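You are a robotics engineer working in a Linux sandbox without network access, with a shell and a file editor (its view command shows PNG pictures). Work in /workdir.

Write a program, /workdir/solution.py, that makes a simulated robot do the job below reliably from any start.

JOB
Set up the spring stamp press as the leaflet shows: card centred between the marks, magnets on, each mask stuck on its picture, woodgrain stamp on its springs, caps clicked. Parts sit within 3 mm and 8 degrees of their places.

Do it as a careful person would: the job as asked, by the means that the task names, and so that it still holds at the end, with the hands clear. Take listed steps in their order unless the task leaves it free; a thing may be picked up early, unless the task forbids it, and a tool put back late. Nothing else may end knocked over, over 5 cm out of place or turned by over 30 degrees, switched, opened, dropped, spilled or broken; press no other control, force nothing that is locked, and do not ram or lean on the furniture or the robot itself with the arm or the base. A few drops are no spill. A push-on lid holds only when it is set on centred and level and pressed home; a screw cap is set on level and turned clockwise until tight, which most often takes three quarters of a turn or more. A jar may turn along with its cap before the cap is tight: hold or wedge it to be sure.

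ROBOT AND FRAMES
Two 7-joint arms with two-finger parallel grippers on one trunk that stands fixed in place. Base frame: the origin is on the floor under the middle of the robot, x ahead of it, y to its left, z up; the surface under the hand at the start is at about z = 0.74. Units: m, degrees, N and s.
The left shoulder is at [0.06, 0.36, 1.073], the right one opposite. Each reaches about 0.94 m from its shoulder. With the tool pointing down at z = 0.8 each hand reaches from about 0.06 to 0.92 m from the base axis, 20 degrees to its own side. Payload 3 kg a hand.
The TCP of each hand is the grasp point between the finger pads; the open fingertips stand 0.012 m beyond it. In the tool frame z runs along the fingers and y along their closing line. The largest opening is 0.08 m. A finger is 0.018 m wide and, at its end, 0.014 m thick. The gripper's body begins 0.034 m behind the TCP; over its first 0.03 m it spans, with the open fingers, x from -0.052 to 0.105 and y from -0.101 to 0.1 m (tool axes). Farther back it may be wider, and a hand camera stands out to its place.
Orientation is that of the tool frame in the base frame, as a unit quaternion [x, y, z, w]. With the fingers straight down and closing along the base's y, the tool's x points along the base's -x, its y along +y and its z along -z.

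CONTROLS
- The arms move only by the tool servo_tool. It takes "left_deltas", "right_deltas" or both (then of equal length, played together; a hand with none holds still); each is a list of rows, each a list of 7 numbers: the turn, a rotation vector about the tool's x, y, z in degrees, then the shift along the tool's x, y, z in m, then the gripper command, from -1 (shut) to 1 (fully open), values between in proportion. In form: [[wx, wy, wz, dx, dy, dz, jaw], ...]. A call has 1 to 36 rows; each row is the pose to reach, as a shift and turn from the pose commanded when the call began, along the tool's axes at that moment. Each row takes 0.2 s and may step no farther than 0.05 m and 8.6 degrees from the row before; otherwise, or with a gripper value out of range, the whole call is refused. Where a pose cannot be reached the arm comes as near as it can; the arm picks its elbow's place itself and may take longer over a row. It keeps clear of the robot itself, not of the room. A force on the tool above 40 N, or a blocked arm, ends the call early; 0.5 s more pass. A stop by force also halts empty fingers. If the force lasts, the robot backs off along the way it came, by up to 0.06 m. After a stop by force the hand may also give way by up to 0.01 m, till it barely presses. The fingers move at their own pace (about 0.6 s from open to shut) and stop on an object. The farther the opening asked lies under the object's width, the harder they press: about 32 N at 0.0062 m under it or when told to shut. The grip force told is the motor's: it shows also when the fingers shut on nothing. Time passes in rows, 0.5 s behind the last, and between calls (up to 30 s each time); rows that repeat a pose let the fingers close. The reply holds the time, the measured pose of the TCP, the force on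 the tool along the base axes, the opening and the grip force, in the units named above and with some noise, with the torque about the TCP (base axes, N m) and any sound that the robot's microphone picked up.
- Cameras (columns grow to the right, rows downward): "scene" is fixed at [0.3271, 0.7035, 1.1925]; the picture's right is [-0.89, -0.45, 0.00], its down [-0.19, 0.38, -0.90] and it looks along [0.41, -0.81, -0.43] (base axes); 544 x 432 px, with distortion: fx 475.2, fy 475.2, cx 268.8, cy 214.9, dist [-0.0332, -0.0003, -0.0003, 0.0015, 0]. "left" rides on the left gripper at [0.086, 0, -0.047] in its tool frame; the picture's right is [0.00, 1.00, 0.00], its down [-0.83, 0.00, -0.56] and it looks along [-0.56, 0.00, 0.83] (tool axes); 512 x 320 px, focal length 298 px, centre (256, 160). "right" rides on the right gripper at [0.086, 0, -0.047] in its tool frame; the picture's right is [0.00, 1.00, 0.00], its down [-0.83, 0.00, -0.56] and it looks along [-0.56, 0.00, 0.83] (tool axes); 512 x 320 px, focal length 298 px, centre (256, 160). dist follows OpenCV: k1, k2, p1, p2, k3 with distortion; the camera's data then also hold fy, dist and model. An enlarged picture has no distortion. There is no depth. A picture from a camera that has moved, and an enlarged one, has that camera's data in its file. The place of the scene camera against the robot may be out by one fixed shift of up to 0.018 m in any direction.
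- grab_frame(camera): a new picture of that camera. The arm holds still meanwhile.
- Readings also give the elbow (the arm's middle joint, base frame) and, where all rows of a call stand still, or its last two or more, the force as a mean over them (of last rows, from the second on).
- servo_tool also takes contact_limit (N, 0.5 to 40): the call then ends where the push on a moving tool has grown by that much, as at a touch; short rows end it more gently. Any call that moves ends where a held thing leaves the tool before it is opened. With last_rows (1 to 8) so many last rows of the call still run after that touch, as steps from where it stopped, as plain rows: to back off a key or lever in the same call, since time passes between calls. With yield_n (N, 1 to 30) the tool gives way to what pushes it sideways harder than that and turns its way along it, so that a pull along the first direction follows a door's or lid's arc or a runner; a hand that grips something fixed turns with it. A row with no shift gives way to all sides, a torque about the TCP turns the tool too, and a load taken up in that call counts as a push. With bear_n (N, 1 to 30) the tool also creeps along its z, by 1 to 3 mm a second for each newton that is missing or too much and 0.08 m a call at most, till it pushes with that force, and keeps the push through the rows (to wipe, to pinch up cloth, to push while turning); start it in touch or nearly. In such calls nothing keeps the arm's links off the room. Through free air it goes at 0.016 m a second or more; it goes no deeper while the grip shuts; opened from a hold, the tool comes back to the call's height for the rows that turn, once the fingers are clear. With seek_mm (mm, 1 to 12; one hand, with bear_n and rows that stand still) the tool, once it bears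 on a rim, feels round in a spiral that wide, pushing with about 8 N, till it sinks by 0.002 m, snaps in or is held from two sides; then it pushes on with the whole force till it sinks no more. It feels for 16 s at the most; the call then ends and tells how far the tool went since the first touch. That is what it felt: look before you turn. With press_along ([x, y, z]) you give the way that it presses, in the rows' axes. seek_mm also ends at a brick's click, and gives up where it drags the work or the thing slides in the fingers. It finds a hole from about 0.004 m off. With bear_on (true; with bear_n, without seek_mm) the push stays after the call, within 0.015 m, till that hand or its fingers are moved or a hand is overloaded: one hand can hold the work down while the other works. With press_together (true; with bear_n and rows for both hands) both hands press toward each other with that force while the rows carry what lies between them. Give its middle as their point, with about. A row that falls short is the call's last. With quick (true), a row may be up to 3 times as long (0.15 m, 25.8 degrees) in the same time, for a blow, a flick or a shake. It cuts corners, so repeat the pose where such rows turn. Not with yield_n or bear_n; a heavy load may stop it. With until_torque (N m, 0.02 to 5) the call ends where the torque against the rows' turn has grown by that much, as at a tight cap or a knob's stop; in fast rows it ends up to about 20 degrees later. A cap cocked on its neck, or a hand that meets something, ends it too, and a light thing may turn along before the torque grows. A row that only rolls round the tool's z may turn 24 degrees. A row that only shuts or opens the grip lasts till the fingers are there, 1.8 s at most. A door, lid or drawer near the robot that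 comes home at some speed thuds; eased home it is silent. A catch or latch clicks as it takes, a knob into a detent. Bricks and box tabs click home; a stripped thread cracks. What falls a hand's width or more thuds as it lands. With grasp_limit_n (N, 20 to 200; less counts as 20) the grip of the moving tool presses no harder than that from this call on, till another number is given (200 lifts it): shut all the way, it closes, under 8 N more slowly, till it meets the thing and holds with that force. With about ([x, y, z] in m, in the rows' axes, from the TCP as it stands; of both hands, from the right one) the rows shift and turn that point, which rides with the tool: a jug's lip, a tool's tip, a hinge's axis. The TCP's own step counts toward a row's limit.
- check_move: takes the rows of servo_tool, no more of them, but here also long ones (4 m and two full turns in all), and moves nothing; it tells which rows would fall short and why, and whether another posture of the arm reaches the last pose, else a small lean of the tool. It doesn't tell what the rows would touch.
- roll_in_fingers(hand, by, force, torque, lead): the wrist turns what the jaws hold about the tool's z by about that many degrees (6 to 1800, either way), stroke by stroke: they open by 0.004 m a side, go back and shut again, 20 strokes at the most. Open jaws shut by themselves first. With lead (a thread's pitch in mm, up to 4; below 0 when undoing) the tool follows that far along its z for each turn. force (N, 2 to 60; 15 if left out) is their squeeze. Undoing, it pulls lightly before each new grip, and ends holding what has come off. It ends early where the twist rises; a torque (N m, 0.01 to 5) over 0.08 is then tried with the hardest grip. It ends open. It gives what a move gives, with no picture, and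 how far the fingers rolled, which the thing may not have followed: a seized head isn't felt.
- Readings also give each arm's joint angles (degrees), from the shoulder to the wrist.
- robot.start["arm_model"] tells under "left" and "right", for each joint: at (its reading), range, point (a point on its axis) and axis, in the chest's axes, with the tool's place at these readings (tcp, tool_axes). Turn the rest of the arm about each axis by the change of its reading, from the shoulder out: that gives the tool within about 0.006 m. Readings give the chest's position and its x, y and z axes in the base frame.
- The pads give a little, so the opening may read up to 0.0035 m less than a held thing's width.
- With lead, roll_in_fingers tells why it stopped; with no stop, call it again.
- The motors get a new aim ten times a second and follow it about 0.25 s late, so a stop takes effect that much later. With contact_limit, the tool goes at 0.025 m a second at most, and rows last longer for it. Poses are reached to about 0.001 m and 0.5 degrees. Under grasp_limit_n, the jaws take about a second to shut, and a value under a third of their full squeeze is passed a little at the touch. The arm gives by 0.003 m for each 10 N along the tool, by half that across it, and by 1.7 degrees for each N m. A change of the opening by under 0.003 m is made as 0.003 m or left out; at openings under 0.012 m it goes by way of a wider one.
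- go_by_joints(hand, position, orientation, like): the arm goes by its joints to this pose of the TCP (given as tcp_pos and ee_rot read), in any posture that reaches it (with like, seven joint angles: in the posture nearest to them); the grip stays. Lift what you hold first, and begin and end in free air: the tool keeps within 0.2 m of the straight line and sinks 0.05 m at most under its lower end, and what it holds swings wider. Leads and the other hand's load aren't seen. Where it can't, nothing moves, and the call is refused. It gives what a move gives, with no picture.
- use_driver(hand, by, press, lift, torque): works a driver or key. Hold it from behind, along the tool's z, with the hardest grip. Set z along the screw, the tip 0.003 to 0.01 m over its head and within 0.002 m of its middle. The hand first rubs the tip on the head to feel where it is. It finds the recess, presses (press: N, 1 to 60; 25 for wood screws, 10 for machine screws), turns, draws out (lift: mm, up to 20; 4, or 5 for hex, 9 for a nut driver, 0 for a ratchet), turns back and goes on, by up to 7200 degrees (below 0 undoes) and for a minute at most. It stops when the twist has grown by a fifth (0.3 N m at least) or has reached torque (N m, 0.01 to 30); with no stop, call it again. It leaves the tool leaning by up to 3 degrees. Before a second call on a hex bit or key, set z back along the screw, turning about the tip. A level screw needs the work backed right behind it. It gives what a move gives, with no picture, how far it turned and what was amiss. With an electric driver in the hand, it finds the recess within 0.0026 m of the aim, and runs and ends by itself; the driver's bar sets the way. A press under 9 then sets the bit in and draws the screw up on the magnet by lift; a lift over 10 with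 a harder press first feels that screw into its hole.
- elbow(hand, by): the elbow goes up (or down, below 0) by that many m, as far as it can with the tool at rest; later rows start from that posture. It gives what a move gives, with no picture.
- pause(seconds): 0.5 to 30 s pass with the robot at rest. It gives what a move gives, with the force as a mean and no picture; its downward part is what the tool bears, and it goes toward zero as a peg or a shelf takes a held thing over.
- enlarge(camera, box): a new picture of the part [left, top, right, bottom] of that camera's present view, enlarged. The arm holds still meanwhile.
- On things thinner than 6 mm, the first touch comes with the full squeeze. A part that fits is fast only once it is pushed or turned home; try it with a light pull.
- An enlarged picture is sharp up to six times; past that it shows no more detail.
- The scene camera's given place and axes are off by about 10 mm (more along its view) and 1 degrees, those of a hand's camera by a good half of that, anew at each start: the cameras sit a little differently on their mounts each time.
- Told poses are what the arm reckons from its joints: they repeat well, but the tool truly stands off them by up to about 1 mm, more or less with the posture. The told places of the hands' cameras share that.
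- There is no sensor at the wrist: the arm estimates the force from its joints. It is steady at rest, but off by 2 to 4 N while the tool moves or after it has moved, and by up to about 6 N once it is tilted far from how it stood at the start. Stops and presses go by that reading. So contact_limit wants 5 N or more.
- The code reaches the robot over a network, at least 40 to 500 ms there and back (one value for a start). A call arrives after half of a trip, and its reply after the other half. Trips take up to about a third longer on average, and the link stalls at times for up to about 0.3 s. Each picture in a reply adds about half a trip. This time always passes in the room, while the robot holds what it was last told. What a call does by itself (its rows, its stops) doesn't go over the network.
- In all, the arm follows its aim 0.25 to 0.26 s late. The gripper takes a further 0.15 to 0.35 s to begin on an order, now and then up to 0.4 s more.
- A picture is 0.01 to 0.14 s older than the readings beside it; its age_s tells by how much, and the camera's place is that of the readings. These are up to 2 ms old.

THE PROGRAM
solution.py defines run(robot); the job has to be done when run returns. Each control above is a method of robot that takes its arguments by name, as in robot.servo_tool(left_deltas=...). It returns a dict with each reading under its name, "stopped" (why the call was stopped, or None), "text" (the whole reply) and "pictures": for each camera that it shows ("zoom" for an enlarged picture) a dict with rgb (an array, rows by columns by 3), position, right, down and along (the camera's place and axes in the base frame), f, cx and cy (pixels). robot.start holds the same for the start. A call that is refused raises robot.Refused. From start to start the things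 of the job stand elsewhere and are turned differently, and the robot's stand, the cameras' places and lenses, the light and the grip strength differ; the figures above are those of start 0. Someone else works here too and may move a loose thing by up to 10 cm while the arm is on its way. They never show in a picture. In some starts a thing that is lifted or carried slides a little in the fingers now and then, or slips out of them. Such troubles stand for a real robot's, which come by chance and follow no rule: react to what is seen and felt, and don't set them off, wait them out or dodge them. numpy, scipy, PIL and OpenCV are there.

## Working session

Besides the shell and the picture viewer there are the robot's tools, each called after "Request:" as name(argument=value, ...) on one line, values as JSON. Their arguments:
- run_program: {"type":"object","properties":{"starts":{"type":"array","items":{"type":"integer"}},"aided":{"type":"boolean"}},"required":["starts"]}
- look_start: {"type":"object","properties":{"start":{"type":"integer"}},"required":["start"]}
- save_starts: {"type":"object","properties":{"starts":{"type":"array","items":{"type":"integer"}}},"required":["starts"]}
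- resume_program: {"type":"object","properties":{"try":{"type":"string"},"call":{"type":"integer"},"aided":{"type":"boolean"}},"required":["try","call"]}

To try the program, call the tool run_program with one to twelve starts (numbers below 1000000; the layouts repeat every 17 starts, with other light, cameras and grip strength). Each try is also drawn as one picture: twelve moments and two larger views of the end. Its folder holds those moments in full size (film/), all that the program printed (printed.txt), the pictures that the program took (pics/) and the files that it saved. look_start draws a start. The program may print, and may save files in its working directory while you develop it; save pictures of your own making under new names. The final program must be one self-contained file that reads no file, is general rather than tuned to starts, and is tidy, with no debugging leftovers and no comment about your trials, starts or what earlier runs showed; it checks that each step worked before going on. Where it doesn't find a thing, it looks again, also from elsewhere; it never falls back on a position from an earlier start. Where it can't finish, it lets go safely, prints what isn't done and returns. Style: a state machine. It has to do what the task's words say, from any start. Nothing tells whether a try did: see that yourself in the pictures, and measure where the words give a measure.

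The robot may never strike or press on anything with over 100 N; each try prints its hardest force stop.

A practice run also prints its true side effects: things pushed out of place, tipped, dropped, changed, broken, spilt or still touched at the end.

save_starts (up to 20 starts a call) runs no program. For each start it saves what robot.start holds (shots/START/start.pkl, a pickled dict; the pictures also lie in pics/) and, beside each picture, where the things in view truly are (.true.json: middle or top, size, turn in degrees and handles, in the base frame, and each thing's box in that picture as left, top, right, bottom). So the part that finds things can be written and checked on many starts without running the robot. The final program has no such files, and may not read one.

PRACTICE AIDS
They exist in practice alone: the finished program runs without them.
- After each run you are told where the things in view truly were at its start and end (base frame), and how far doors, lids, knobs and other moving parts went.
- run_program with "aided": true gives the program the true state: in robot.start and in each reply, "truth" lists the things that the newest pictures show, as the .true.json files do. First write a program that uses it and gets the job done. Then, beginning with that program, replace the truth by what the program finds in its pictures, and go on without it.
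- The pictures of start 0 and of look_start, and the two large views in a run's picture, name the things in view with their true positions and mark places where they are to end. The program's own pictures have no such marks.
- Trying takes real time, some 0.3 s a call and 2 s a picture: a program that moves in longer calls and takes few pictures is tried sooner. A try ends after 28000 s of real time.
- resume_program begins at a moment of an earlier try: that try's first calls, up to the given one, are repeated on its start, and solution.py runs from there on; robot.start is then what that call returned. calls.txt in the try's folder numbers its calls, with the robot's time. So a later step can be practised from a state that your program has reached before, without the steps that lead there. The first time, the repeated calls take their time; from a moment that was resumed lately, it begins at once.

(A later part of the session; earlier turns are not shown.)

```bash
cd /workdir; cat src/10_head.py src/20_geometry.py src/30_seeing.py
```

```text
"""Sets up the spring stamp press as its leaflet shows.

Lengths are in metres and angles in degrees; the shapes of things are written in millimetres.
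The frame of the press lies in the middle of its platen, x to the right, y to the far post.
"""
import contextlib
import itertools

import cv2
import numpy as np
from numpy.linalg import norm
from scipy import ndimage
from scipy.optimize import least_squares
from scipy.sparse.csgraph import connected_components
from scipy.spatial import cKDTree
from scipy.spatial.transform import Rotation

MM = 0.001
UP = np.array([0.0, 0.0, 1.0])


class Trouble(Exception):
    """A step did not work."""
# ---------------------------------------------------------------- geometry

def turn(x=0.0, y=0.0, z=0.0):
    return Rotation.from_rotvec([x, y, z], degrees=True).as_matrix()


def turn_of(matrix):
    return Rotation.from_matrix(matrix).as_rotvec(degrees=True)


def wrap(angle):
    return (angle + 180.0) % 360.0 - 180.0


def heading(vector):
    return np.degrees(np.arctan2(vector[1], vector[0]))


def mm(*values):
    return np.array(values, float) * MM


class Pose:
    """A frame. Calling it carries points from that frame into its parent frame."""

    def __init__(self, p=(0.0, 0.0, 0.0), axes=None):
        self.p = np.array(p, float)
        self.axes = np.eye(3) if axes is None else axes

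    def __call__(self, points):
        return np.asarray(points) @ self.axes.T + self.p

    def __mul__(self, other):
        return Pose(self(other.p), self.axes @ other.axes)

    def local(self, points):
        return (np.asarray(points) - self.p) @ self.axes

    def inverse(self):
        return Pose(-self.p @ self.axes, self.axes.T)

    def shifted(self, shift):
        return Pose(self.p + shift, self.axes)

    def nudged(self, step):
        """Shifted along (mm) and turned about (degrees) its own axes."""
        return self * Pose(np.asarray(step[:3]) * MM, turn(*step[3:]))

    @property
    def yaw(self):
        return heading(self.axes[:, 0])

    @property
    def tilt(self):
        return np.degrees(np.arccos(np.clip(self.axes[2, 2], -1, 1)))


def level(p, yaw=0.0):
    return Pose(p, turn(z=yaw))


def box(xs, ys, zs):
    return mm(*itertools.product(xs, ys, zs))


def ring(radius, z, centre=(0.0, 0.0), count=24):
    angle = np.linspace(0, 2 * np.pi, count + 1)
    return np.c_[centre[0] + radius * np.cos(angle), centre[1] + radius * np.sin(angle),
                 np.full(count + 1, z)] * MM


def lathe(*profile):
    """The corners of a round solid, from the (radius, height) pairs of its profile."""
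    return np.concatenate([ring(radius, z)[:-1] for radius, z in profile])


def pieces(chain, length):
    """Cuts a chain of points into short straight pieces, each a pair of points."""
    cut = [np.linspace(a, b, max(1, round(norm(b - a) / length)) + 1)
           for a, b in zip(chain[:-1], chain[1:])]
    return np.concatenate([np.stack([points[:-1], points[1:]], 1) for points in cut])


def rectangle(half_x, half_y, z=0.0, centre=(0.0, 0.0)):
    """Its corners as a closed chain, clockwise from above."""
    signs = np.array([(1, 1), (1, -1), (-1, -1), (-1, 1), (1, 1)])
    return np.c_[centre + signs * (half_x, half_y), np.full(5, z)] * MM


def wall(chain, height):
    """Points all over the upright wall, so many millimetres high, below a chain."""
    rim = pieces(chain, 4 * MM)[:, 0]
    return np.concatenate([rim - UP * depth * MM for depth in np.arange(0, height, 4)])


def apart(a, b):
    """The distance between two points, or rows of points, as seen from above."""
    return norm(np.subtract(a, b)[..., :2], axis=-1)
# ---------------------------------------------------------------- pictures

def ramp(value, low, high):
    return np.clip((value - low) / (high - low), 0, 1)


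def filtered(image, operation, size):
    return cv2.morphologyEx(image, operation, np.ones((size, size), np.uint8))


def low(r, g, b):
    return np.minimum(np.minimum(r, g), b)


def high(r, g, b):
    return np.maximum(np.maximum(r, g), b)


def grey(*rgb):
    return ramp((low(*rgb) + 0.05) / (high(*rgb) + 0.05), 0.67, 0.85)


def steel(*rgb):
    rough = filtered(np.log(low(*rgb) + 0.1), cv2.MORPH_GRADIENT, 3)
    return grey(*rgb) * ramp(rough, 0.05, 0.3)


FEATURES = {
    "white": low,
    "steel": steel,
    "black": lambda r, g, b: grey(r, g, b) * ramp(-high(r, g, b), -0.47, -0.37),
    "dark": lambda r, g, b: -np.log(high(r, g, b) + 0.05),
    "paper": lambda r, g, b: 2 * low(r, g, b) - high(r, g, b),
    "pale": lambda r, g, b: (np.minimum(r, b) + 0.02) / (high(r, g, b) + 0.02),
    "lines": lambda r, g, b: ramp(filtered(np.minimum(r, b), cv2.MORPH_TOPHAT, 7), 0.02, 0.2),
    "gold": lambda r, g, b: np.minimum(r, 1.3 * g) - b,
    "ochre": lambda r, g, b: (np.minimum(r, 1.3 * g) - b) / (r + 0.1),
    "yellow": lambda r, g, b: ramp((np.minimum(r, 1.3 * g) - b) / (r + 0.1), 0.4, 0.55),
    "red": lambda r, g, b: (r - g - abs(g - b)) / (r + 0.15),
    "scarlet": lambda r, g, b: ramp((r - g - abs(g - b)) / (r + 0.15), 0.2, 0.45),
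    "blue": lambda r, g, b: b - 0.75 * r,
    "sky": lambda r, g, b: ramp(np.minimum(b - r, 3 * (b - g)), 0.06, 0.14) * ramp(g, 0.3, 0.44),
}


def sample(image, pixels):
    grid = pixels.reshape(len(pixels), -1, 2).astype(np.float32)
    values = cv2.remap(image, grid[..., 0], grid[..., 1], cv2.INTER_LINEAR)
    return values.reshape(pixels.shape[:-1] + image.shape[2:])


class View:
    """A picture of a hand camera, with the camera's place corrected by its mount."""

    def __init__(self, picture, mount, tool=Pose(), fingers=()):
        self.tool, self.fingers = tool, fingers
        axes = np.c_[picture["right"], picture["down"], picture["along"]]
        self.told = Pose(picture["position"], Rotation.from_matrix(axes).as_matrix())
        self.pose = self.told * mount
        self.f = picture["f"]
        self.centre = np.array([picture["cx"], picture["cy"]]) - 0.5
        self.rgb = np.asarray(picture["rgb"], np.float32) / 255
        self.size = np.array(self.rgb.shape[1::-1])
        self.features = {"colour": self.rgb}

    def feature(self, name):
        if name not in self.features:
            self.features[name] = FEATURES[name](*cv2.split(self.rgb))
        return self.features[name]

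    def pixels(self, points):
        seen = self.pose.local(points)
        return seen[..., :2] / np.maximum(seen[..., 2:], MM) * self.f + self.centre

    def inside(self, pixels, margin=0):
        return ((pixels >= margin) & (pixels <= self.size - 1 - margin)).all(-1)

    def shows(self, points):
        """Which points lie within the picture and not behind the fingers."""
        shown = self.inside(self.pixels(points), 3)
        eye = self.tool.local(self.pose.p)
        rays = self.tool.local(points) - eye + 1e-9
        for corners in self.fingers:
            first, last = np.sort([(corner - eye) / rays for corner in corners], axis=0)
            shown &= first.max(-1) > np.minimum(last.min(-1), 1)
        return shown

    def rays(self, pixels):
        flat = (np.asarray(pixels, float) - self.centre) / self.f
        return np.concatenate([flat, np.ones_like(flat[..., :1])], -1) @ self.pose.axes.T

    def at_height(self, pixels, z):
        rays = self.rays(pixels)
        return self.pose.p + rays * (z - self.pose.p[2]) / rays[..., 2:]

    def scale(self, point):
        """Pixels to the metre at that point."""
        return self.f / np.maximum(self.pose.local(point)[..., 2], 10 * MM)

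    def plan(self, feature, frame, grid):
        """A feature as it would look from above, on a grid of points of that frame."""
        return sample(self.feature(feature), self.pixels(frame(grid)))


def square(half, step):
    """A grid of points round the origin: x grows with the column and y with the row."""
    ticks = np.arange(-round(half / step), round(half / step) + 1) * step
    x, y = np.meshgrid(ticks, ticks)
    return np.dstack([x, y, np.zeros_like(x)])


def drawn(chains, half, step, filled=True):
    """Outlines drawn on the grid that square() gives."""
    middle = round(half / step)
    canvas = np.zeros((2 * middle + 1,) * 2, np.uint8)
    for chain in chains:
        corners = [np.round((chain[:, :2] / step + middle) * 16).astype(np.int32)]
        if filled:
            cv2.fillPoly(canvas, corners, 255, cv2.LINE_8, 4)
        else:
            cv2.polylines(canvas, corners, False, 255, 1, cv2.LINE_AA, 4)
    return canvas.astype(np.float32) / 255


def contrast(shape, around):
    """A filter that answers with a shape's mean value less that of the band around it."""
    band = ndimage.maximum_filter(shape, 2 * around + 1) * (1 - shape)
    return shape / shape.sum() - band / band.sum()


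def spinning(kernel):
    """A function that gives the kernel turned to any yaw."""
    middle = (len(kernel) // 2,) * 2
    return lambda yaw: cv2.warpAffine(kernel, cv2.getRotationMatrix2D(middle, -float(yaw), 1),
                                      kernel.shape)


def patches(view, feature, z, narrowest):
    """The middle and the area (square mm) of each patch of a feature, taken to lie at height z."""
    size = max(2, round(narrowest * MM * view.scale(view.at_height(view.centre, z))))
    image = filtered((view.feature(feature) > 0.5).astype(np.uint8), cv2.MORPH_CLOSE, size // 3 | 1)
    _, _, stats, middles = cv2.connectedComponentsWithStats(filtered(image, cv2.MORPH_OPEN, size))
    points = view.at_height(middles[1:], z)
    return zip(points, stats[1:, cv2.CC_STAT_AREA] / (view.scale(points) * MM) ** 2)


def scan(view, frame, half, step, yaws, **filters):
    """For each yaw, the pose near a frame in which the filters answer most; the best come first.

    Each filter is named after a feature and is a function that gives the kernel for a yaw.
    """
    grid = square(half, step)
    plans = {name: view.plan(name, frame, grid) for name in filters}
    found = []
    for yaw in yaws:
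        score = sum(cv2.filter2D(plans[name], -1, filters[name](yaw)) for name in filters)
        peak = np.unravel_index(score.argmax(), score.shape)
        found.append((frame * level(grid[peak], yaw), score[peak]))
    return ranked(found, -np.inf)


def ranked(found, least):
    """Of (pose, score) pairs, the poses that score more than `least`, the best first."""
    return [pose for pose, score in sorted(found, key=lambda pair: -pair[1]) if score > least]


def silhouette(view, pose, solid, length):
    """The outline of a convex solid in a view, as pieces in the solid's own frame."""
    hull = cv2.convexHull(view.pixels(pose(solid)).astype(np.float32), returnPoints=False).ravel()
    return pieces(solid[np.r_[hull, hull[0]]], length)


class Trace:
    """Where a view shows pieces of a thing's outline, sought to both sides of their places.

    An "edge" has more of the feature inside than outside, a "line" is a thin stripe of it
    and a "change" is a step of either sign.
    """

    def __init__(self, view, pose, reach, outline, feature, kind="edge", least=0.06):
        outline = outline[view.shows(pose(outline)).all(1)]
        self.view, self.sought = view, len(outline)
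        self.points, self.normals, self.found = np.zeros((0, 3)), np.zeros((0, 2)), np.zeros((0, 2))
        self.scale = view.scale(pose(outline.mean((0, 1))) if len(outline) else pose.p)
        if not len(outline):
            return
        ends = view.pixels(pose(outline))
        along = ends[:, 1] - ends[:, 0]
        normals = along[:, ::-1] * (1, -1) / (norm(along, axis=1, keepdims=True) + 1e-9)
        width = 2 * max(0.9, self.scale * (0.4 if kind == "line" else 0.15) * MM)
        span, pad = int(2 * max(reach * self.scale, 2)), int(3 * width)
        offsets = np.arange(-span - pad, span + pad + 1) / 2
        feet = ends[:, :1] + along[:, None] * np.linspace(0.1, 0.9, 5)[:, None]
        grid = feet[:, :, None] + normals[:, None, None] * offsets[:, None]
        profile = sample(view.feature(feature), np.clip(grid, 0, view.size - 1)).mean(1)
        order = 2 if kind == "line" else 1
        answer = -ndimage.gaussian_filter1d(profile, width, 1, order) * 2.5 * width ** order
        if kind == "change":
            answer = norm(answer.reshape(len(ends), len(offsets), -1), axis=2)
        answer, offsets = answer[:, pad:-pad], offsets[pad:-pad]
        k = (answer * (1 - 0.5 * (2 * offsets / span) ** 2))[:, 1:-1].argmax(1) + 1
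        rows = np.arange(len(k))
        for _ in range(3):
            k = np.clip(k + np.sign(answer[rows, k + 1] - answer[rows, k - 1]).astype(int)
                        * (np.maximum(answer[rows, k + 1], answer[rows, k - 1]) > answer[rows, k]),
                        1, len(offsets) - 2)
        before, peak, after = (answer[rows, k + side] for side in (-1, 0, 1))
        keep = (peak > least) & (peak >= np.maximum(before, after))
        shift = offsets[k] + (after - before) / (4 * (2 * peak - before - after) + 1e-9)
        self.points, self.normals = outline.mean(1)[keep], normals[keep]
        self.found = (ends.mean(1) + normals * shift[:, None])[keep]

    def misses(self, pose):
        """How far (mm) the outline in that pose lies from what was found."""
        off = self.view.pixels(pose(self.points)) - self.found
        return (off * self.normals).sum(1) / self.scale / MM


def misses(traces, pose):
    return np.concatenate([trace.misses(pose) for trace in traces])


def traced(views, model, pose, reach):
    return [Trace(view, pose, reach * MM, *part) for view in views for part in model(view, pose)]


def share_near(traces, pose, within):
    near = sum((abs(t.misses(pose)) < max(within, 0.7 / t.scale / MM)).sum() for t in traces)
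    return near / max(sum(trace.sought for trace in traces), 8)


def support(view, model, pose, within=0.7):
    """The share of a model's edges that a view shows within so many mm of their places."""
    return share_near(traced([view], model, pose, 2 * within), pose, within)


def fit(views, model, pose, free, reaches, within=0.5, damping=0.02):
    """Refines a pose by a model's edges; also tells what share of them bear the result out.

    `free` names what may change: x, y, z for shifts and X, Y, Z for turns, in the thing's axes.
    """
    chosen = np.eye(6)[["xyzXYZ".index(name) for name in free]]
    for reach in reaches:
        traces = traced(views, model, pose, reach)
        if len(misses(traces, pose)) < 2 * len(free):
            return pose, 0.0
        step = least_squares(lambda v: np.r_[misses(traces, pose.nudged(v @ chosen)), damping * v],
                             np.zeros(len(free)), loss="cauchy", f_scale=max(0.3, reach / 4),
                             xtol=1e-3, max_nfev=25).x
        pose = pose.nudged(step @ chosen)
    return pose, share_near(traces, pose, within)
```

```bash
cd /workdir; cat src/40_things.py src/50_calibration.py src/55_bench.py
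```

```text
# ---------------------------------------------------------------- the things of the kit

TABLE_ROUGHLY = 0.74
PLATEN_HEIGHT = 16 * MM     # above the table
POST_TIP = 49.5 * MM        # above the platen
RULER = box((-82.6, -70.4), (-82, 82), (-4, 4.2))
CORNER_MARKS = [mm((55 * x, 57 * y, 0), (55 * x, 71 * y, 0), (41 * x, 71 * y, 0))
                for x in (-1, 1) for y in (-1, 1)]
CROSS_LINES = [mm((0, -80, 0), (0, 80, 0)), mm((-68, 0, 0), (68, 0, 0))]
PRESS_BULK = np.concatenate([wall(ring(4, 49.5, (0, y), 8), 50) for y in (-100, 100)]
                            + [wall(rectangle(6, 82, 4.2, (-76.5, 0)), 4)])


def bare_press_model(view, pose):
    marks = np.concatenate([pieces(mark, 3.5 * MM) for mark in CORNER_MARKS])
    marks = marks[norm(abs(marks.mean(1)) - mm(55, 71, 0), axis=1) > 3 * MM]
    cross = np.concatenate([pieces(line, 14 * MM) for line in CROSS_LINES])
    return [(marks, "white", "line", 0.04), (cross, "white", "line", 0.015),
            (silhouette(view, pose, RULER, 12 * MM), "gold")]


def covered_press_model(view, pose):
    """What a card leaves to be seen of the press: the ruler and the ends of the cross lines."""
    cross = np.concatenate([pieces(line, 3 * MM) for line in CROSS_LINES])
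    cross = cross[(abs(cross.mean(1)) > mm(57, 73, 1)).any(1)]
    return [(cross, "white", "line", 0.015), (silhouette(view, pose, RULER, 5 * MM), "gold")]


def guess_press(view, near, half, yaws):
    step, size = 2 * MM, 120 * MM
    ruler = contrast(drawn([RULER[[0, 2, 6, 4]]], size, step), 3)
    lines = contrast(drawn(CORNER_MARKS + CROSS_LINES, size, step, False), 4)
    return scan(view, near, half, step, yaws, yellow=spinning(ruler), lines=spinning(lines))[0]


def find_bare_press(view, near, half, yaws):
    """The press's pose in a view whose camera need not be calibrated yet, or None."""
    pose, _ = fit([view], bare_press_model, guess_press(view, near, half, yaws), "xyzZ", (8, 5))
    pose, share = fit([view], bare_press_model, pose, "xyzXYZ", (3, 2))
    return pose if share > 0.7 else None


def hidden(view, pose, outline, solid, margin):
    """Which pieces of an outline a view shows within the outline of a solid."""
    hull = cv2.convexHull(view.pixels(pose(solid)).astype(np.float32))
    least = -margin * view.scale(pose.p)
    return np.array([max(cv2.pointPolygonTest(hull, tuple(end), True) for end in ends) > least
                     for ends in view.pixels(pose(outline))])


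class Round:
    """A small round part that stands upright; its origin is the middle of its foot."""

    span, sure = 70 * MM, 0.7
    symmetries = [level((0, 0, 0), yaw) for yaw in range(0, 360, 15)]

    def __init__(self, name, cue, edges, play, profile):
        self.name, self.cue, self.edges, self.play = name, cue, edges, play
        self.solid = lathe(*profile)
        self.radius, self.height = np.max(profile, axis=0)
        self.middle = UP * self.solid[:, 2].mean()
        self.bulk = wall(ring(self.radius, self.height, count=12), self.height)
        self.bounds = mm((-10, -10, 0), (10, 10, self.height))

    def model(self, view, pose):
        return [(silhouette(view, pose, self.solid, 4 * MM), *self.edges)]

    def guesses(self, view, ground):
        spots = patches(view, self.cue, ground + self.middle[2], 0.9 * self.radius)
        return ranked([fit([view], self.model, level(point - self.middle), "xy", (5, 3, 2), 1)
                       for point, area in spots
                       if 0.4 < area / (2 * self.radius * self.height) < 1.8], 0.5)

    def settle(self, views, guess):
        pose, _ = fit(views, self.model, guess, "xy", (5, 3))
        return self.refine(views, pose)

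    def refine(self, views, pose):
        return fit(views, self.model, pose, "xyz", (3, 2, 1.5))

    def verify(self, view, target):
        return fit([view], self.model, target, self.play, (4, 3, 2, 1.5))


class Magnet(Round):
    """The foot of its knob is of no use for measuring: it is mirrored in the disc below."""

    DISC = pieces(ring(9.2, 5), 3 * MM)

    def model(self, view, pose):
        knob = silhouette(view, pose, self.solid, 3 * MM)
        disc = self.DISC[~hidden(view, pose, self.DISC, self.solid, MM)]
        return [(knob[knob[..., 2].min(1) > 7 * MM], *self.edges), (disc, "colour", "change")]


class Mask:
    """A blue sheet with an upright tab at its origin; its shape is in tenths of a millimetre."""

    span, sure = 70 * MM, 0.65
    symmetries = [Pose()]
    middle = mm(0, 0, 3)
    TAB = box((-6, 6), (-0.8, 0.8), (0, 16.4))
    bulk = wall(rectangle(6, 0.8, 16.4), 16)
    bounds = mm((-24, -20, -0.5), (24, 20, 16.4))

    def __init__(self, name, place, vein, outline):
        self.name, self.place = name, mm(*place, 0)
        self.vein, self.outline = (np.c_[np.reshape(points, (-1, 2)), np.zeros(len(points) // 2)]
                                   * 0.1 * MM for points in (vein, outline + outline[:2]))
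        self.area = cv2.contourArea((self.outline[:, :2] / MM).astype(np.float32))

    def model(self, view, pose):
        rim, vein = pieces(self.outline[::-1], 2 * MM), pieces(self.vein, 2 * MM)
        rim, vein = (part[~hidden(view, pose, part, self.TAB, 0.5 * MM)] for part in (rim, vein))
        return [(rim, "blue", "edge", 0.03), (vein, "dark", "line", 0.04),
                (silhouette(view, pose, self.TAB, 3 * MM), "colour", "change", 0.03)]

    def guesses(self, view, ground):
        return ranked([(level(point - self.middle), -abs(np.log(area / (0.9 * self.area + 50))))
                       for point, area in patches(view, "sky", ground + self.middle[2], 4)], -1)

    def settle(self, views, guess):
        view, step = views[0], 0.5 * MM

        def kernel(yaw):
            spin = level((0, 0, 0), yaw)
            tab = view.pixels(guess(spin(self.TAB))).astype(np.float32)
            tab = guess.local(view.at_height(cv2.convexHull(tab)[:, 0], guess.p[2]))
            return contrast(drawn([spin(self.outline), tab], 30 * MM, step), 5)

        tries = []
        for pose in scan(view, guess, 38 * MM, step, range(0, 360, 6), blue=kernel):
            if len(tries) < 5 and all(abs(wrap(pose.yaw - other.yaw)) > 15 for other in tries):
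                tries.append(pose)
        tries += [tries[0] * level((0, 0, 0), 180)]
        results = [fit(views, self.model, fit(views, self.model, pose, "xyzZ", (2.5, 1.5))[0],
                       "xyzZ", (0.8,), 0.3) for pose in tries]
        return max(results, key=lambda result: result[1])

    def refine(self, views, pose):
        return fit(views, self.model, pose, "xyzZ", (2.5, 1.5, 0.8))

    def verify(self, view, target):
        return fit([view], self.model, target, "xyZ", (3, 2, 1))


class Card:
    """The card; its origin is the middle of its printed face."""

    name = "card"
    span, sure = 0.3, 0.7
    middle = mm(0, 0, 0)
    OUTLINE = rectangle(54, 70)
    bulk = wall(OUTLINE, 1)
    bounds = mm((-54, -70, -1), (54, 70, 0))

    def model(self, view, pose):
        rim = pieces(self.OUTLINE, 7 * MM)
        return [(rim[norm(abs(rim.mean(1)) - mm(54, 70, 0), axis=1) > 17 * MM], "white", "edge")]

    def guesses(self, view, ground):
        step = 3 * MM
        kernel = contrast(drawn([self.OUTLINE], 105 * MM, step), 4)
        near = level(view.at_height(view.centre, ground + 12 * MM))
        found = scan(view, near, 0.3, step, range(0, 180, 4), paper=spinning(kernel))[0]
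        return ranked([self.settle([view], found)], 0.5)

    def settle(self, views, guess):
        pose, _ = fit(views, self.model, guess, "xyzZ", (12, 8, 5))
        pose, share = fit(views, self.model, pose, "xyzZ", (2, 1.5))
        ink = np.concatenate([pieces(mask.outline + mask.place, MM)[:, 0] for mask in MASKS])
        ways = [pose, pose * level((0, 0, 0), 180)]
        darkness = [views[0].plan("dark", way, ink[:, None]).mean() for way in ways]
        return ways[np.argmax(darkness)], share

    def refine(self, views, pose):
        return fit(views, self.model, pose, "xyzZ", (4, 2, 1.5))

    def verify(self, view, target):
        kernel = contrast(drawn([self.OUTLINE], 104 * MM, 2 * MM), 4)
        guess = scan(view, target, 0.14, 2 * MM, range(-30, 31, 3), paper=spinning(kernel))[0]
        return max((fit([view], self.model, pose, "xyZ", (4, 2, 1)) for pose in (target, guess)),
                   key=lambda result: result[1])


class Bar:
    """The clear stamp bar; its origin is the middle of its plate's underside."""

    name = "stamp bar"
    span, sure = 0.3, 0.55
    symmetries = [Pose(), level((0, 0, 0), 180)]
    middle = mm(0, 0, 22)
    PLATE = box((-25.8, 25.8), (-114, 114), (0, 8))
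    KNOB = lathe((10.8, 8), (14.8, 17.5), (14.8, 32.3), (13.1, 34.1))
    bulk = np.r_[wall(rectangle(26, 114, 8), 12), wall(ring(15, 34.5), 26)]
    bounds = mm((-26, -114, -3.5), (26, 114, 8))

    def knob_model(self, view, pose):
        return [(silhouette(view, pose, self.KNOB, 4 * MM), "dark", "edge", 0.15)]

    def model(self, view, pose):
        rim = silhouette(view, pose, self.PLATE, 8 * MM)
        rim = rim[~hidden(view, pose, rim, self.KNOB, MM)]
        return self.knob_model(view, pose) + [(rim, "pale", "edge", 0.02)]

    def guesses(self, view, ground):
        found = [fit([view], self.knob_model, level(point - self.middle), "xy", (6, 3), 1.5)
                 for point, area in patches(view, "black", ground + self.middle[2], 14)
                 if 400 < area < 1900]
        return ranked([self.settle([view], knob) for knob in ranked(found, 0.6)], 0.4)

    def settle(self, views, guess):
        step = 2 * MM
        kernel = spinning(contrast(drawn([rectangle(26, 114)], 130 * MM, step), 4))
        plan = views[0].plan("pale", guess, square(130 * MM, step) + UP * 4 * MM)
        yaw = max(range(0, 180, 3), key=lambda yaw: (plan * kernel(yaw)).sum())
        pose, _ = fit(views, self.model, guess * level((0, 0, 0), yaw), "xyzZ", (12, 8))
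        return fit(views, self.model, pose, "xyzXYZ", (8, 5, 3, 2), 0.7)

    def refine(self, views, pose):
        return fit(views, self.model, pose, "xyzXYZ", (4, 3, 2), 0.7)

    def verify(self, view, target):
        return fit([view], self.model, target, "xyzXZ", (4, 3, 2), 0.7, damping=0.5)


CARD, BAR = Card(), Bar()
MAGNET = Magnet("magnet", "scarlet", ("red", "edge", 0.08), "xy", [(6.5, 4), (6.5, 18.8), (5.5, 20)])
SPRING = Round("spring", "steel", ("paper", "edge", 0.04), "xyz", [(6.8, 0.5), (6.8, 31.5)])
CAP = Round("cap", "yellow", ("ochre", "edge", 0.08), "xyz", [(9, 0), (9, 16.8), (8, 18)])
MASKS = [
    Mask("beech mask", (29, -14), [150, 174, 40, 60, -78, -74],
         [162, 186, 22, 172, -19, 164, -71, 142, -120, 100, -148, 52, -160, 22, -168, -12, -175,
          -92, -174, -184, -101, -167, -1, -157, 44, -146, 71, -132, 94, -117, 130, -80, 162, -22,
          170, -2, 176, 34, 176, 92]),
    Mask("birch mask", (-29, 4), [-155, -65, -85, -43, -35, 0],
         [-100, 156, -134, 110, -154, 70, -162, 32, -164, -66, -146, -86, -56, -152, -14, -168, 28,
          -166, -10, -126, 50, -122, 84, -106, 76, -88, 46, -64, 102, -58, 128, -44, 94, -20, 86,
          -8, 122, 2, 140, 18, 124, 40, 146, 54, 140, 74, 166, 90, 138, 104, 104, 98, 92, 120, 68,
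          114, 60, 162, 40, 134, 18, 120, 6, 170, -38, 120, -68, 72, -80, 126]),
    Mask("maple mask", (17, 40), [-48, -143, -23, -70, 43, 60, 100, 157],
         [122, 198, 82, 186, 52, 168, 12, 172, -8, 150, -28, 94, -34, 96, -42, 130, -54, 140, -72,
          144, -104, 176, -142, 122, -168, 114, -168, 82, -152, 32, -158, 28, -214, 40, -234, 36,
          -200, -34, -202, -58, -180, -82, -164, -92, -178, -110, -172, -118, -122, -136, -46,
          -144, -8, -186, 10, -196, 24, -194, 36, -182, 62, -196, 86, -200, 112, -186, 138, -182,
          158, -168, 168, -154, 136, -120, 166, -114, 204, -94, 202, -74, 234, -22, 182, 8, 124,
          10, 150, 26, 170, 52, 174, 80, 162, 92, 132, 108, 138, 140, 126, 166]),
    Mask("small acorn mask", (-38, -53), [-45, 27, -20, 37, 5, 41, 30, 37, 48, 28],
         [10, 94, 0, 83, -25, 72, -48, 54, -55, 44, -56, 24, -42, -30, -26, -68, -4, -89, 16, -95,
          24, -92, 39, -79, 48, -61, 56, -14, 56, 10, 52, 41, 44, 60]),
    Mask("large acorn mask", (-5, -40), [-58, 58, -35, 65, 5, 53, 45, 13, 74, -56],
         [92, 106, 74, 111, 60, 101, 48, 98, 6, 98, -22, 93, -42, 86, -60, 71, -66, 54, -90, 29,
          -112, -16, -114, -47, -112, -68, -96, -92, -70, -105, -42, -111, 5, -105, 50, -87, 92,
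          -55, 110, -36, 116, -16, 112, 22, 92, 68]),
]
# ---------------------------------------------------------------- calibration and survey

def calibrated(sightings, platen=None):
    """A camera's mount, the press's pose and how many of the (view, pose found in it) pairs agree.

    `platen` is the height at which the fingers felt the platen, if they have.
    """
    for view, _ in sightings:
        view.pose = view.told
    groups = [traced([view], bare_press_model, pose, 2) for view, pose in sightings]
    traces = sum(groups, [])
    first = level(sightings[0][1].p, sightings[0][1].yaw)

    def unpack(v):
        return Pose().nudged(v[:6]), first.nudged([*v[6:9], 0, 0, v[9]])

    def residuals(v):
        mount, press = unpack(v)
        for view, _ in sightings:
            view.pose = view.told * mount
        felt = np.full(30, 0 if platen is None else 0.3 * (press.p[2] - platen) / MM)
        return np.r_[misses(traces, press), felt, v[:3] / 15, v[3:6] / 0.6]

    rough = least_squares(residuals, np.zeros(10), loss="soft_l1").x
    result = least_squares(residuals, rough, loss="cauchy", f_scale=0.5)
    mount, press = unpack(result.x)
    return mount, press, sum(np.median(abs(misses(group, press))) < 0.35 for group in groups)


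def standing_points(views, table):
    """Points of whatever stands well above the table, by stereo from shifted views."""
    first = views[0]
    pixels = np.dstack(np.meshgrid(*map(np.arange, first.size))).astype(float)
    heights = first.pose.p[2] - 1 / np.linspace(1 / (first.pose.p[2] - table),
                                                1 / (first.pose.p[2] - table - 0.17), 64)
    textures = []
    for view in views:
        image = np.log(cv2.GaussianBlur(view.rgb, (0, 0), 0.8) + 0.08)
        textures.append(image - cv2.GaussianBlur(image, (0, 0), 4))
    costs = []
    for z in heights:
        points = first.at_height(pixels, z)
        unlike = [abs(sample(texture, view.pixels(points)) - textures[0]).sum(2)
                  for view, texture in zip(views[1:], textures[1:])]
        costs.append(cv2.blur(sum(unlike), (7, 7)))
    costs = np.array(costs)
    best = costs.argmin(0)
    rivals = np.where(abs(np.arange(len(heights))[:, None, None] - best) > 4, costs, np.inf)
    sure = (costs.min(0) + 0.01 < 0.65 * rivals.min(0)) & (heights[best] > table + 30 * MM)
    labels = np.where(sure, best, -50).astype(np.int16)
    cv2.filterSpeckles(labels, -50, 60, 1)
    chosen = (labels >= 0) & (first.rays(pixels)[..., 2] < 0)
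    points = first.at_height(pixels[chosen], heights[best[chosen], None])
    return grounded(np.unique(np.round(points / (6 * MM)), axis=0) * 6 * MM, table)


def grounded(points, table):
    """Leaves out the small clusters of points that float in the air: they are false matches."""
    tree = cKDTree(points)
    _, labels = connected_components(tree.sparse_distance_matrix(tree, 19 * MM))
    footed = np.isin(labels, labels[points[:, 2] < table + 65 * MM])
    return points[footed | (np.bincount(labels)[labels] > 60)]
# ---------------------------------------------------------------- what stands where

class Bench:
    """The places of the press, of the kit's things and of whatever else stands in the way."""

    def __init__(self):
        self.press = None
        self.card = None                # in the press's frame, once it lies there
        self.doubted = False
        self.table = TABLE_ROUGHLY
        self.clutter = np.zeros((0, 3))
        self.seen = {}                  # thing: the poses in which it was last seen lying loose
        self.vacated = {"left": [], "right": []}
        self.seated = []                # (thing, pose in the press's frame)

    def put_press(self, pose):
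        self.press, self.table = pose, pose.p[2] - PLATEN_HEIGHT
        self.sweep(pose, box((-85, 85), (-105, 105), (0, 50)), 12 * MM)

    def press_model(self, view, pose):
        if self.card is None:
            return bare_press_model(view, pose)
        rim = self.card(CARD.model(view, pose * self.card)[0][0])
        return covered_press_model(view, pose) + [(rim, "white", "edge")]

    def confirm_press(self, view):
        """Makes sure from close by that the press has not been moved, and refines its pose.

        After one doubt the press is sought anew, and that finding stands even if little shows here.
        """
        pose, share = fit([view], self.press_model, self.press, "xyZ", (4, 2, 1.5), 0.7, damping=1)
        self.doubted = share < 0.45 and not self.doubted
        if self.doubted:
            raise Trouble("the press is no longer where it was")
        if share >= 0.45:
            self.put_press(pose)

    def obstacles(self, without=None):
        """Points of everything in the way; `without` is the place of a thing to leave out."""
        if self.press is None:
            return self.clutter
        loose = [pose(thing.bulk) for thing, poses in self.seen.items() for pose in poses
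                 if without is None or apart(pose.p, without) > 12 * MM]
        seated = [self.press(pose(thing.bulk)) for thing, pose in self.seated if thing is not CARD]
        return np.concatenate([self.clutter, self.press(PRESS_BULK), *loose, *seated])

    def sweep(self, pose, corners, margin):
        """Drops from the clutter what lies within a thing that is known in its own right."""
        points = pose.local(self.clutter)
        inside = ((points > corners.min(0) - margin) & (points < corners.max(0) + margin)).all(1)
        self.clutter = self.clutter[~inside]

    def screened(self, view, point):
        """Whether something tall, such as the leaflet, stands between a camera and a point."""
        tall = self.clutter[self.clutter[:, 2] > self.table + 70 * MM] - view.pose.p
        sight = (point - view.pose.p) / norm(point - view.pose.p)
        return (norm(np.cross(tall, sight), axis=1) < 10 * MM).any()

    def on_press(self, point):
        return (abs(self.press.local(point)[:2]) < mm(85, 118)).all()

    def is_seated(self, point):
        return any(apart(self.press(pose.p), point) < 9 * MM
                   for thing, pose in self.seated if thing is not CARD)

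    def note(self, view, things):
        """Takes note of the loose things that a view shows, and forgets those that have gone."""
        for thing in things:
            unseen = [pose for pose in self.seen.get(thing, [])
                      if not view.shows(pose(thing.bounds)).all()]
            shown = [pose for pose in thing.guesses(view, self.table + 8 * MM)
                     if not self.screened(view, pose.p) and not self.is_seated(pose.p)]
            kept = [old for old in unseen if all(apart(old.p, new.p) > 20 * MM for new in shown)]
            self.seen[thing] = sorted(shown + kept, key=lambda pose: not self.on_press(pose.p))
            for pose in shown:
                self.sweep(pose, thing.bulk, 15 * MM)

    def forget(self, point):
        self.seen = {thing: [pose for pose in poses if apart(pose.p, point) > 15 * MM]
                     for thing, poses in self.seen.items()}
```

```bash
cd /workdir; cat src/60_arm.py
```

```text
# ---------------------------------------------------------------- the arms

DOWN = turn(y=180)
OPEN = 80 * MM
RULED_OUT = 100             # the cost from which a pose is not used
FINGERTIP = 12.5 * MM
LONGEST_STRETCH = 0.711     # from shoulder to wrist, a little short of a straight arm
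BODY = mm(((-22, -101, -60), (22, 101, -33)), ((-33, -101, -110), (33, 101, -60)),
          ((-55, -20, -100), (0, 20, -44)), ((-45, -45, -260), (45, 45, -110)),
          ((0, -8, -90), (92, 8, -60)))
CAMERA_CASE = mm((-8, -14, -33), (20, 14, -5))      # from the lens, along the tool's axes
SPIN = (-103.0, 193.0)      # the wrist's roll, toward the robot's middle, short of its stops


def hand_axes(yaw, tilt=0.0, roll=0.0):
    """Tool axes; at yaw 0 the camera is on the robot's side, and tilt lowers the camera."""
    return turn(z=yaw) @ turn(y=-tilt) @ turn(x=roll) @ DOWN


def finger_boxes(opening):
    """The fingers as boxes in the tool frame, each given by its lowest and highest corner."""
    gap = opening / 2 / MM
    return np.array([np.sort(mm((-half, side * gap, top), (half, side * (gap + thick), end)), 0)
                     for side in (-1, 1) for half, thick, top, end
                     in ((9, 14, -6, 12.5), (10, 19, -18, -6), (11, 27, -33, -18))])


def box_gaps(boxes, points):
    """How near the points come to each box."""
    outside = np.maximum(boxes[:, :1] - points, points - boxes[:, 1:]).clip(0)
    return np.sqrt((outside ** 2).sum(2).min(1, initial=1.0))


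def lowest(pose, boxes):
    """The height of the lowest corner of boxes that are given in that frame."""
    return pose.p[2] + (boxes * pose.axes[2]).min(1).sum(1).min()


class Arm:
    """One arm with its gripper and camera."""

    def __init__(self, robot, side, bench):
        self.robot, self.side, self.bench = robot, side, bench
        self.load = None    # the thing in the fingers and its pose in the tool frame
        start = robot.start
        self.reading = start
        self.aim, self.jaw = self.pose, OPEN
        self.inward = -1 if side == "left" else 1
        self.shoulder = (np.array(start["chest position"])
                         + np.array(start["arm_model"][side]["point"][0]) @ start["chest axes"])
        self.home = Pose(self.shoulder + (0.36, -0.06 * self.inward, -0.04), hand_axes(0))
        self.mount = Pose()
        self.platen = None  # the platen's height as this arm reckons it, once calibrated
        self.heard = []
        self.told_camera = self.pose.inverse() * View(start["pictures"][side], Pose()).told

    @property
    def pose(self):
        return Pose(self.read("tcp_pos"), Rotation.from_quat(self.read("ee_rot")).as_matrix())

    @property
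    def camera(self):
        """The camera's pose in the tool frame."""
        return self.told_camera * self.mount

    def read(self, name):
        return self.reading[f"{self.side}_{name}"]

    # -- what it can reach

    def azimuth(self, point):
        return heading(point - self.shoulder)

    def stretch(self, pose):
        flange, along = pose((0, 0, -0.207)), pose.axes[:, 2]
        back = self.shoulder - flange
        across = back - (back @ along) * along
        return norm(back - 0.088 * across / norm(across))

    def split(self, pose):
        """A pose's lean (a rotation vector) and its yaw, counted as the wrist would take it."""
        upright = pose.axes @ DOWN.T
        axis = np.cross(UP, upright[:, 2])
        lean = axis * Pose(axes=upright).tilt / max(norm(axis), 1e-9)
        middle = self.azimuth(pose.p) + self.inward * np.mean(SPIN)
        return lean, middle + wrap(heading((turn(*-lean) @ upright)[:, 0]) - middle)

    def spin(self, pose):
        return self.inward * (self.split(pose)[1] - self.azimuth(pose.p))

    def strain(self, pose):
        """How hard the arm finds a pose: 0 is easy, infinite is beyond it."""
        stretch, spin = self.stretch(pose), self.spin(pose)
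        if stretch > LONGEST_STRETCH or not SPIN[0] <= spin <= SPIN[1]:
            return np.inf
        return 2 * ramp(stretch, 0.685, LONGEST_STRETCH) ** 2 + (spin / 180) ** 2

    def between(self, start, end, step=40 * MM, angle=8.0):
        """Poses on a straight way to `end` that turn the wrist the way round that it can go."""
        (lean0, yaw0), (lean1, yaw1) = self.split(start), self.split(end)
        turning = norm(lean1 - lean0) + abs(yaw1 - yaw0)
        count = int(np.ceil(max(norm(end.p - start.p) / step, turning / angle, 1)))
        return [Pose(start.p + (end.p - start.p) * s,
                     turn(*lean0 + (lean1 - lean0) * s) @ hand_axes(yaw0 + (yaw1 - yaw0) * s))
                for s in np.linspace(0, 1, count + 1)[1:]]

    # -- what it would hit

    def room(self, pose, points, opening):
        """The gaps between the parts of the hand in that pose and their surroundings."""
        body = np.r_[BODY, [self.camera.p + CAMERA_CASE]]
        near = pose.local(points[apart(points, pose.p) < 0.22])
        return np.r_[box_gaps(np.r_[body, finger_boxes(opening)], near),
                     lowest(pose, body) - self.bench.table - 24 * MM]

    def risk(self, pose, points, opening, lifts=(0, 20, 45)):
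        """What speaks against coming down to a pose: 0 is nothing, infinite rules it out."""
        strain = self.strain(pose)
        if strain == np.inf:
            return strain
        gaps = np.min([self.room(pose.shifted(UP * lift * MM), points, opening)
                       for lift in lifts], 0)
        return strain + 3 * (ramp(gaps, 16 * MM, 0) ** 2).sum() + RULED_OUT * (gaps < 2 * MM).sum()

    def best(self, options, points, opening, lifts=(0, 20, 45)):
        """Of (pose, cost) pairs, the one with the least cost and risk together, and that sum."""
        chosen, least = None, RULED_OUT
        for pose, cost in sorted(options, key=lambda option: option[1] + self.strain(option[0])):
            if cost + self.strain(pose) >= least:
                break
            cost += self.risk(pose, points, opening, lifts)
            if cost < least:
                chosen, least = pose, cost
        return chosen, least

    def headroom(self, pose, points):
        """The smallest gap around the hand and its load on their way through a pose."""
        if self.stretch(pose) > LONGEST_STRETCH + 3 * MM:
            return -1.0
        floor = self.bench.table + 26 * MM
        gaps = [*self.room(pose, points, self.read("opening")),
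                lowest(pose, finger_boxes(self.read("opening"))) - floor]
        if self.load:
            bounds, held = self.load[0].bounds[None], pose * self.load[1]
            gaps += [*box_gaps(bounds, held.local(points)), lowest(held, bounds) - floor]
        return min(gaps)

    # -- moving

    def reckoned_aim(self):
        """The pose that the motors aim at; the joints stick a little to either side of it."""
        off = self.aim.inverse() * self.pose
        if norm(off.p) > 1.5 * MM or norm(turn_of(off.axes)) > 1.2:
            return self.pose
        return self.aim * Pose(off.p / 3, turn(*turn_of(off.axes) / 3))

    def play(self, poses, jaws=None, **options):
        """Goes through poses, one to a row, and tells why it stopped, or None."""
        base = self.reckoned_aim()
        rows = list(zip(poses, jaws or [self.jaw] * len(poses)))
        while rows:
            deltas = []
            while rows and len(deltas) < 36:
                change = base.inverse() * rows[0][0]
                if deltas and norm(turn_of(change.axes)) > 160:
                    break
                last, self.jaw = rows.pop(0)
                deltas.append([*map(float, turn_of(change.axes)), *map(float, change.p),
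                               float(np.clip(2 * self.jaw / OPEN - 1, -1, 1))])
            self.reading = self.robot.servo_tool(**{f"{self.side}_deltas": deltas}, **options)
            self.heard += [self.reading["heard"]] if self.reading.get("heard") else []
            if self.reading["stopped"]:
                self.aim = self.pose
                return self.reading["stopped"]
            self.aim = base = last
        return None

    def way(self, *goals, step=40 * MM):
        poses = [goals[0]]
        for goal in goals[1:]:
            poses += self.between(poses[-1], goal, step)
        return poses[1:]

    def go(self, *goals, exact=False):
        """Moves through free air by way of the goals."""
        step = (25 if self.load else 40) * MM
        stopped = self.play(self.way(self.pose, *goals, goals[-1], step=step))
        if not stopped and norm(self.pose.p - goals[-1].p) > (0.7 if exact else 3) * MM:
            stopped = self.play(self.way(self.pose, goals[-1], step=step))
        if stopped:
            raise Trouble(f"the {self.side} arm was stopped: {stopped}")
        if norm(self.pose.p - goals[-1].p) > 4 * MM:
            raise Trouble(f"the {self.side} arm fell short")

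    def travel(self, goal, exact=False):
        """Goes to a pose by the lowest way that keeps the hand and its load clear."""
        points, routes = self.bench.obstacles(), []
        for drawn_in, height in itertools.product((0, 0.25, 0.45), (60, 75, 90, 110, 135, 170, 220)):
            route = [pose.shifted(UP * max(0, self.bench.table + height * MM - pose.p[2]))
                     for pose in (self.pose, goal)]
            if drawn_in:
                route[1:1] = [pose.shifted((self.shoulder - pose.p) * (drawn_in, drawn_in, 0))
                              for pose in route]
            gap = min(self.headroom(pose, points) for pose in self.way(*route, step=15 * MM))
            routes.append((route, gap))
            if gap > 14 * MM:
                break
        self.go(*ranked(routes, -np.inf)[0], goal, exact=exact)

    def feel(self, *goals, limit=7, step=1.5 * MM):
        """Creeps by way of the goals or to the first touch, and tells how far short it ended."""
        self.play(self.way(self.pose, *goals, step=step), contact_limit=limit)
        return norm(self.pose.p - goals[-1].p)

    def ease(self, goal):
        """Goes to a pose on a way that should be free, and tells whether it was."""
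        return any(self.feel(goal, step=3 * MM) < 1.5 * MM for _ in range(2))

    def rise(self, height=45 * MM):
        self.go(self.pose.shifted(UP * height))

    def set_jaw(self, opening, **options):
        self.play([self.pose], [opening], **options)
        return self.read("opening")

    def is_loaded(self):
        """Whether the jaws are shut on their load; the card is too thin to hold them apart."""
        return self.load is not None and (self.load[0] is CARD or self.read("opening") > 0.6 * MM)

    def check_load(self, width):
        if not -3.5 * MM < self.read("opening") - width < 2 * MM or not self.is_loaded():
            raise Trouble("it is not between the fingers")

    def take(self, thing, pose, width, squeeze):
        self.load = thing, self.pose.inverse() * pose
        self.set_jaw(0, grasp_limit_n=squeeze)
        self.bench.forget(pose.p)
        self.check_load(width)
        if isinstance(thing, Mask) and apart(pose.p, self.bench.press.p) > 0.12:
            self.bench.vacated[self.side].append(pose.p)

    def let_go(self, opening):
        self.load = None
        self.set_jaw(opening)
        self.rise()

    # -- looking

    def aimed(self, target, distance, axes):
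        """The tool pose, with these axes, in which the camera looks at a target."""
        return Pose(target - axes @ self.camera((0, 0, distance)), axes)

    def vantage(self, target, distance, yaws=(0, -30, 30, 60), tilts=(-15, -5, 5, 15, 25)):
        """A clear pose for looking down on a target as steeply as may be, or None."""
        options = [(self.aimed(target, distance,
                               hand_axes(self.azimuth(target) + self.inward * yaw, tilt)),
                    ((tilt + 20) / 25) ** 2 + rank / 4)
                   for rank, yaw in enumerate(yaws) for tilt in tilts]
        points = self.bench.obstacles()
        if self.load:
            options = [option for option in options if self.headroom(option[0], points) > 10 * MM]
        return self.best(options, points, self.read("opening"), (-15, 0))[0]

    def visit(self, target, distance, **choice):
        """Points the camera at a target from above, and tells whether the hand could get there."""
        pose = self.vantage(target, distance, **choice)
        if pose:
            self.travel(pose)
        return bool(pose)

    def look(self, target, distance, **choice):
        return self.snap() if self.visit(target, distance, **choice) else None

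    def view(self, picture):
        return View(picture, self.mount, self.pose, finger_boxes(self.read("opening")))

    def snap(self):
        return self.view(self.robot.grab_frame(camera=self.side)["pictures"][self.side])

    def zoom(self, point, width):
        """An enlarged picture whose height takes in `width` round a point."""
        view = self.view(self.robot.start["pictures"][self.side])
        view.pose = self.pose * self.camera
        share = np.clip(width * view.scale(point) / view.size[1], 1 / 6, 1)
        half = view.size * share / 2
        middle = np.clip(view.pixels(point), half, view.size - half)
        frame = [*map(float, middle - half), *map(float, middle + half)]
        return self.view(self.robot.enlarge(camera=self.side, box=frame)["pictures"]["zoom"])
```

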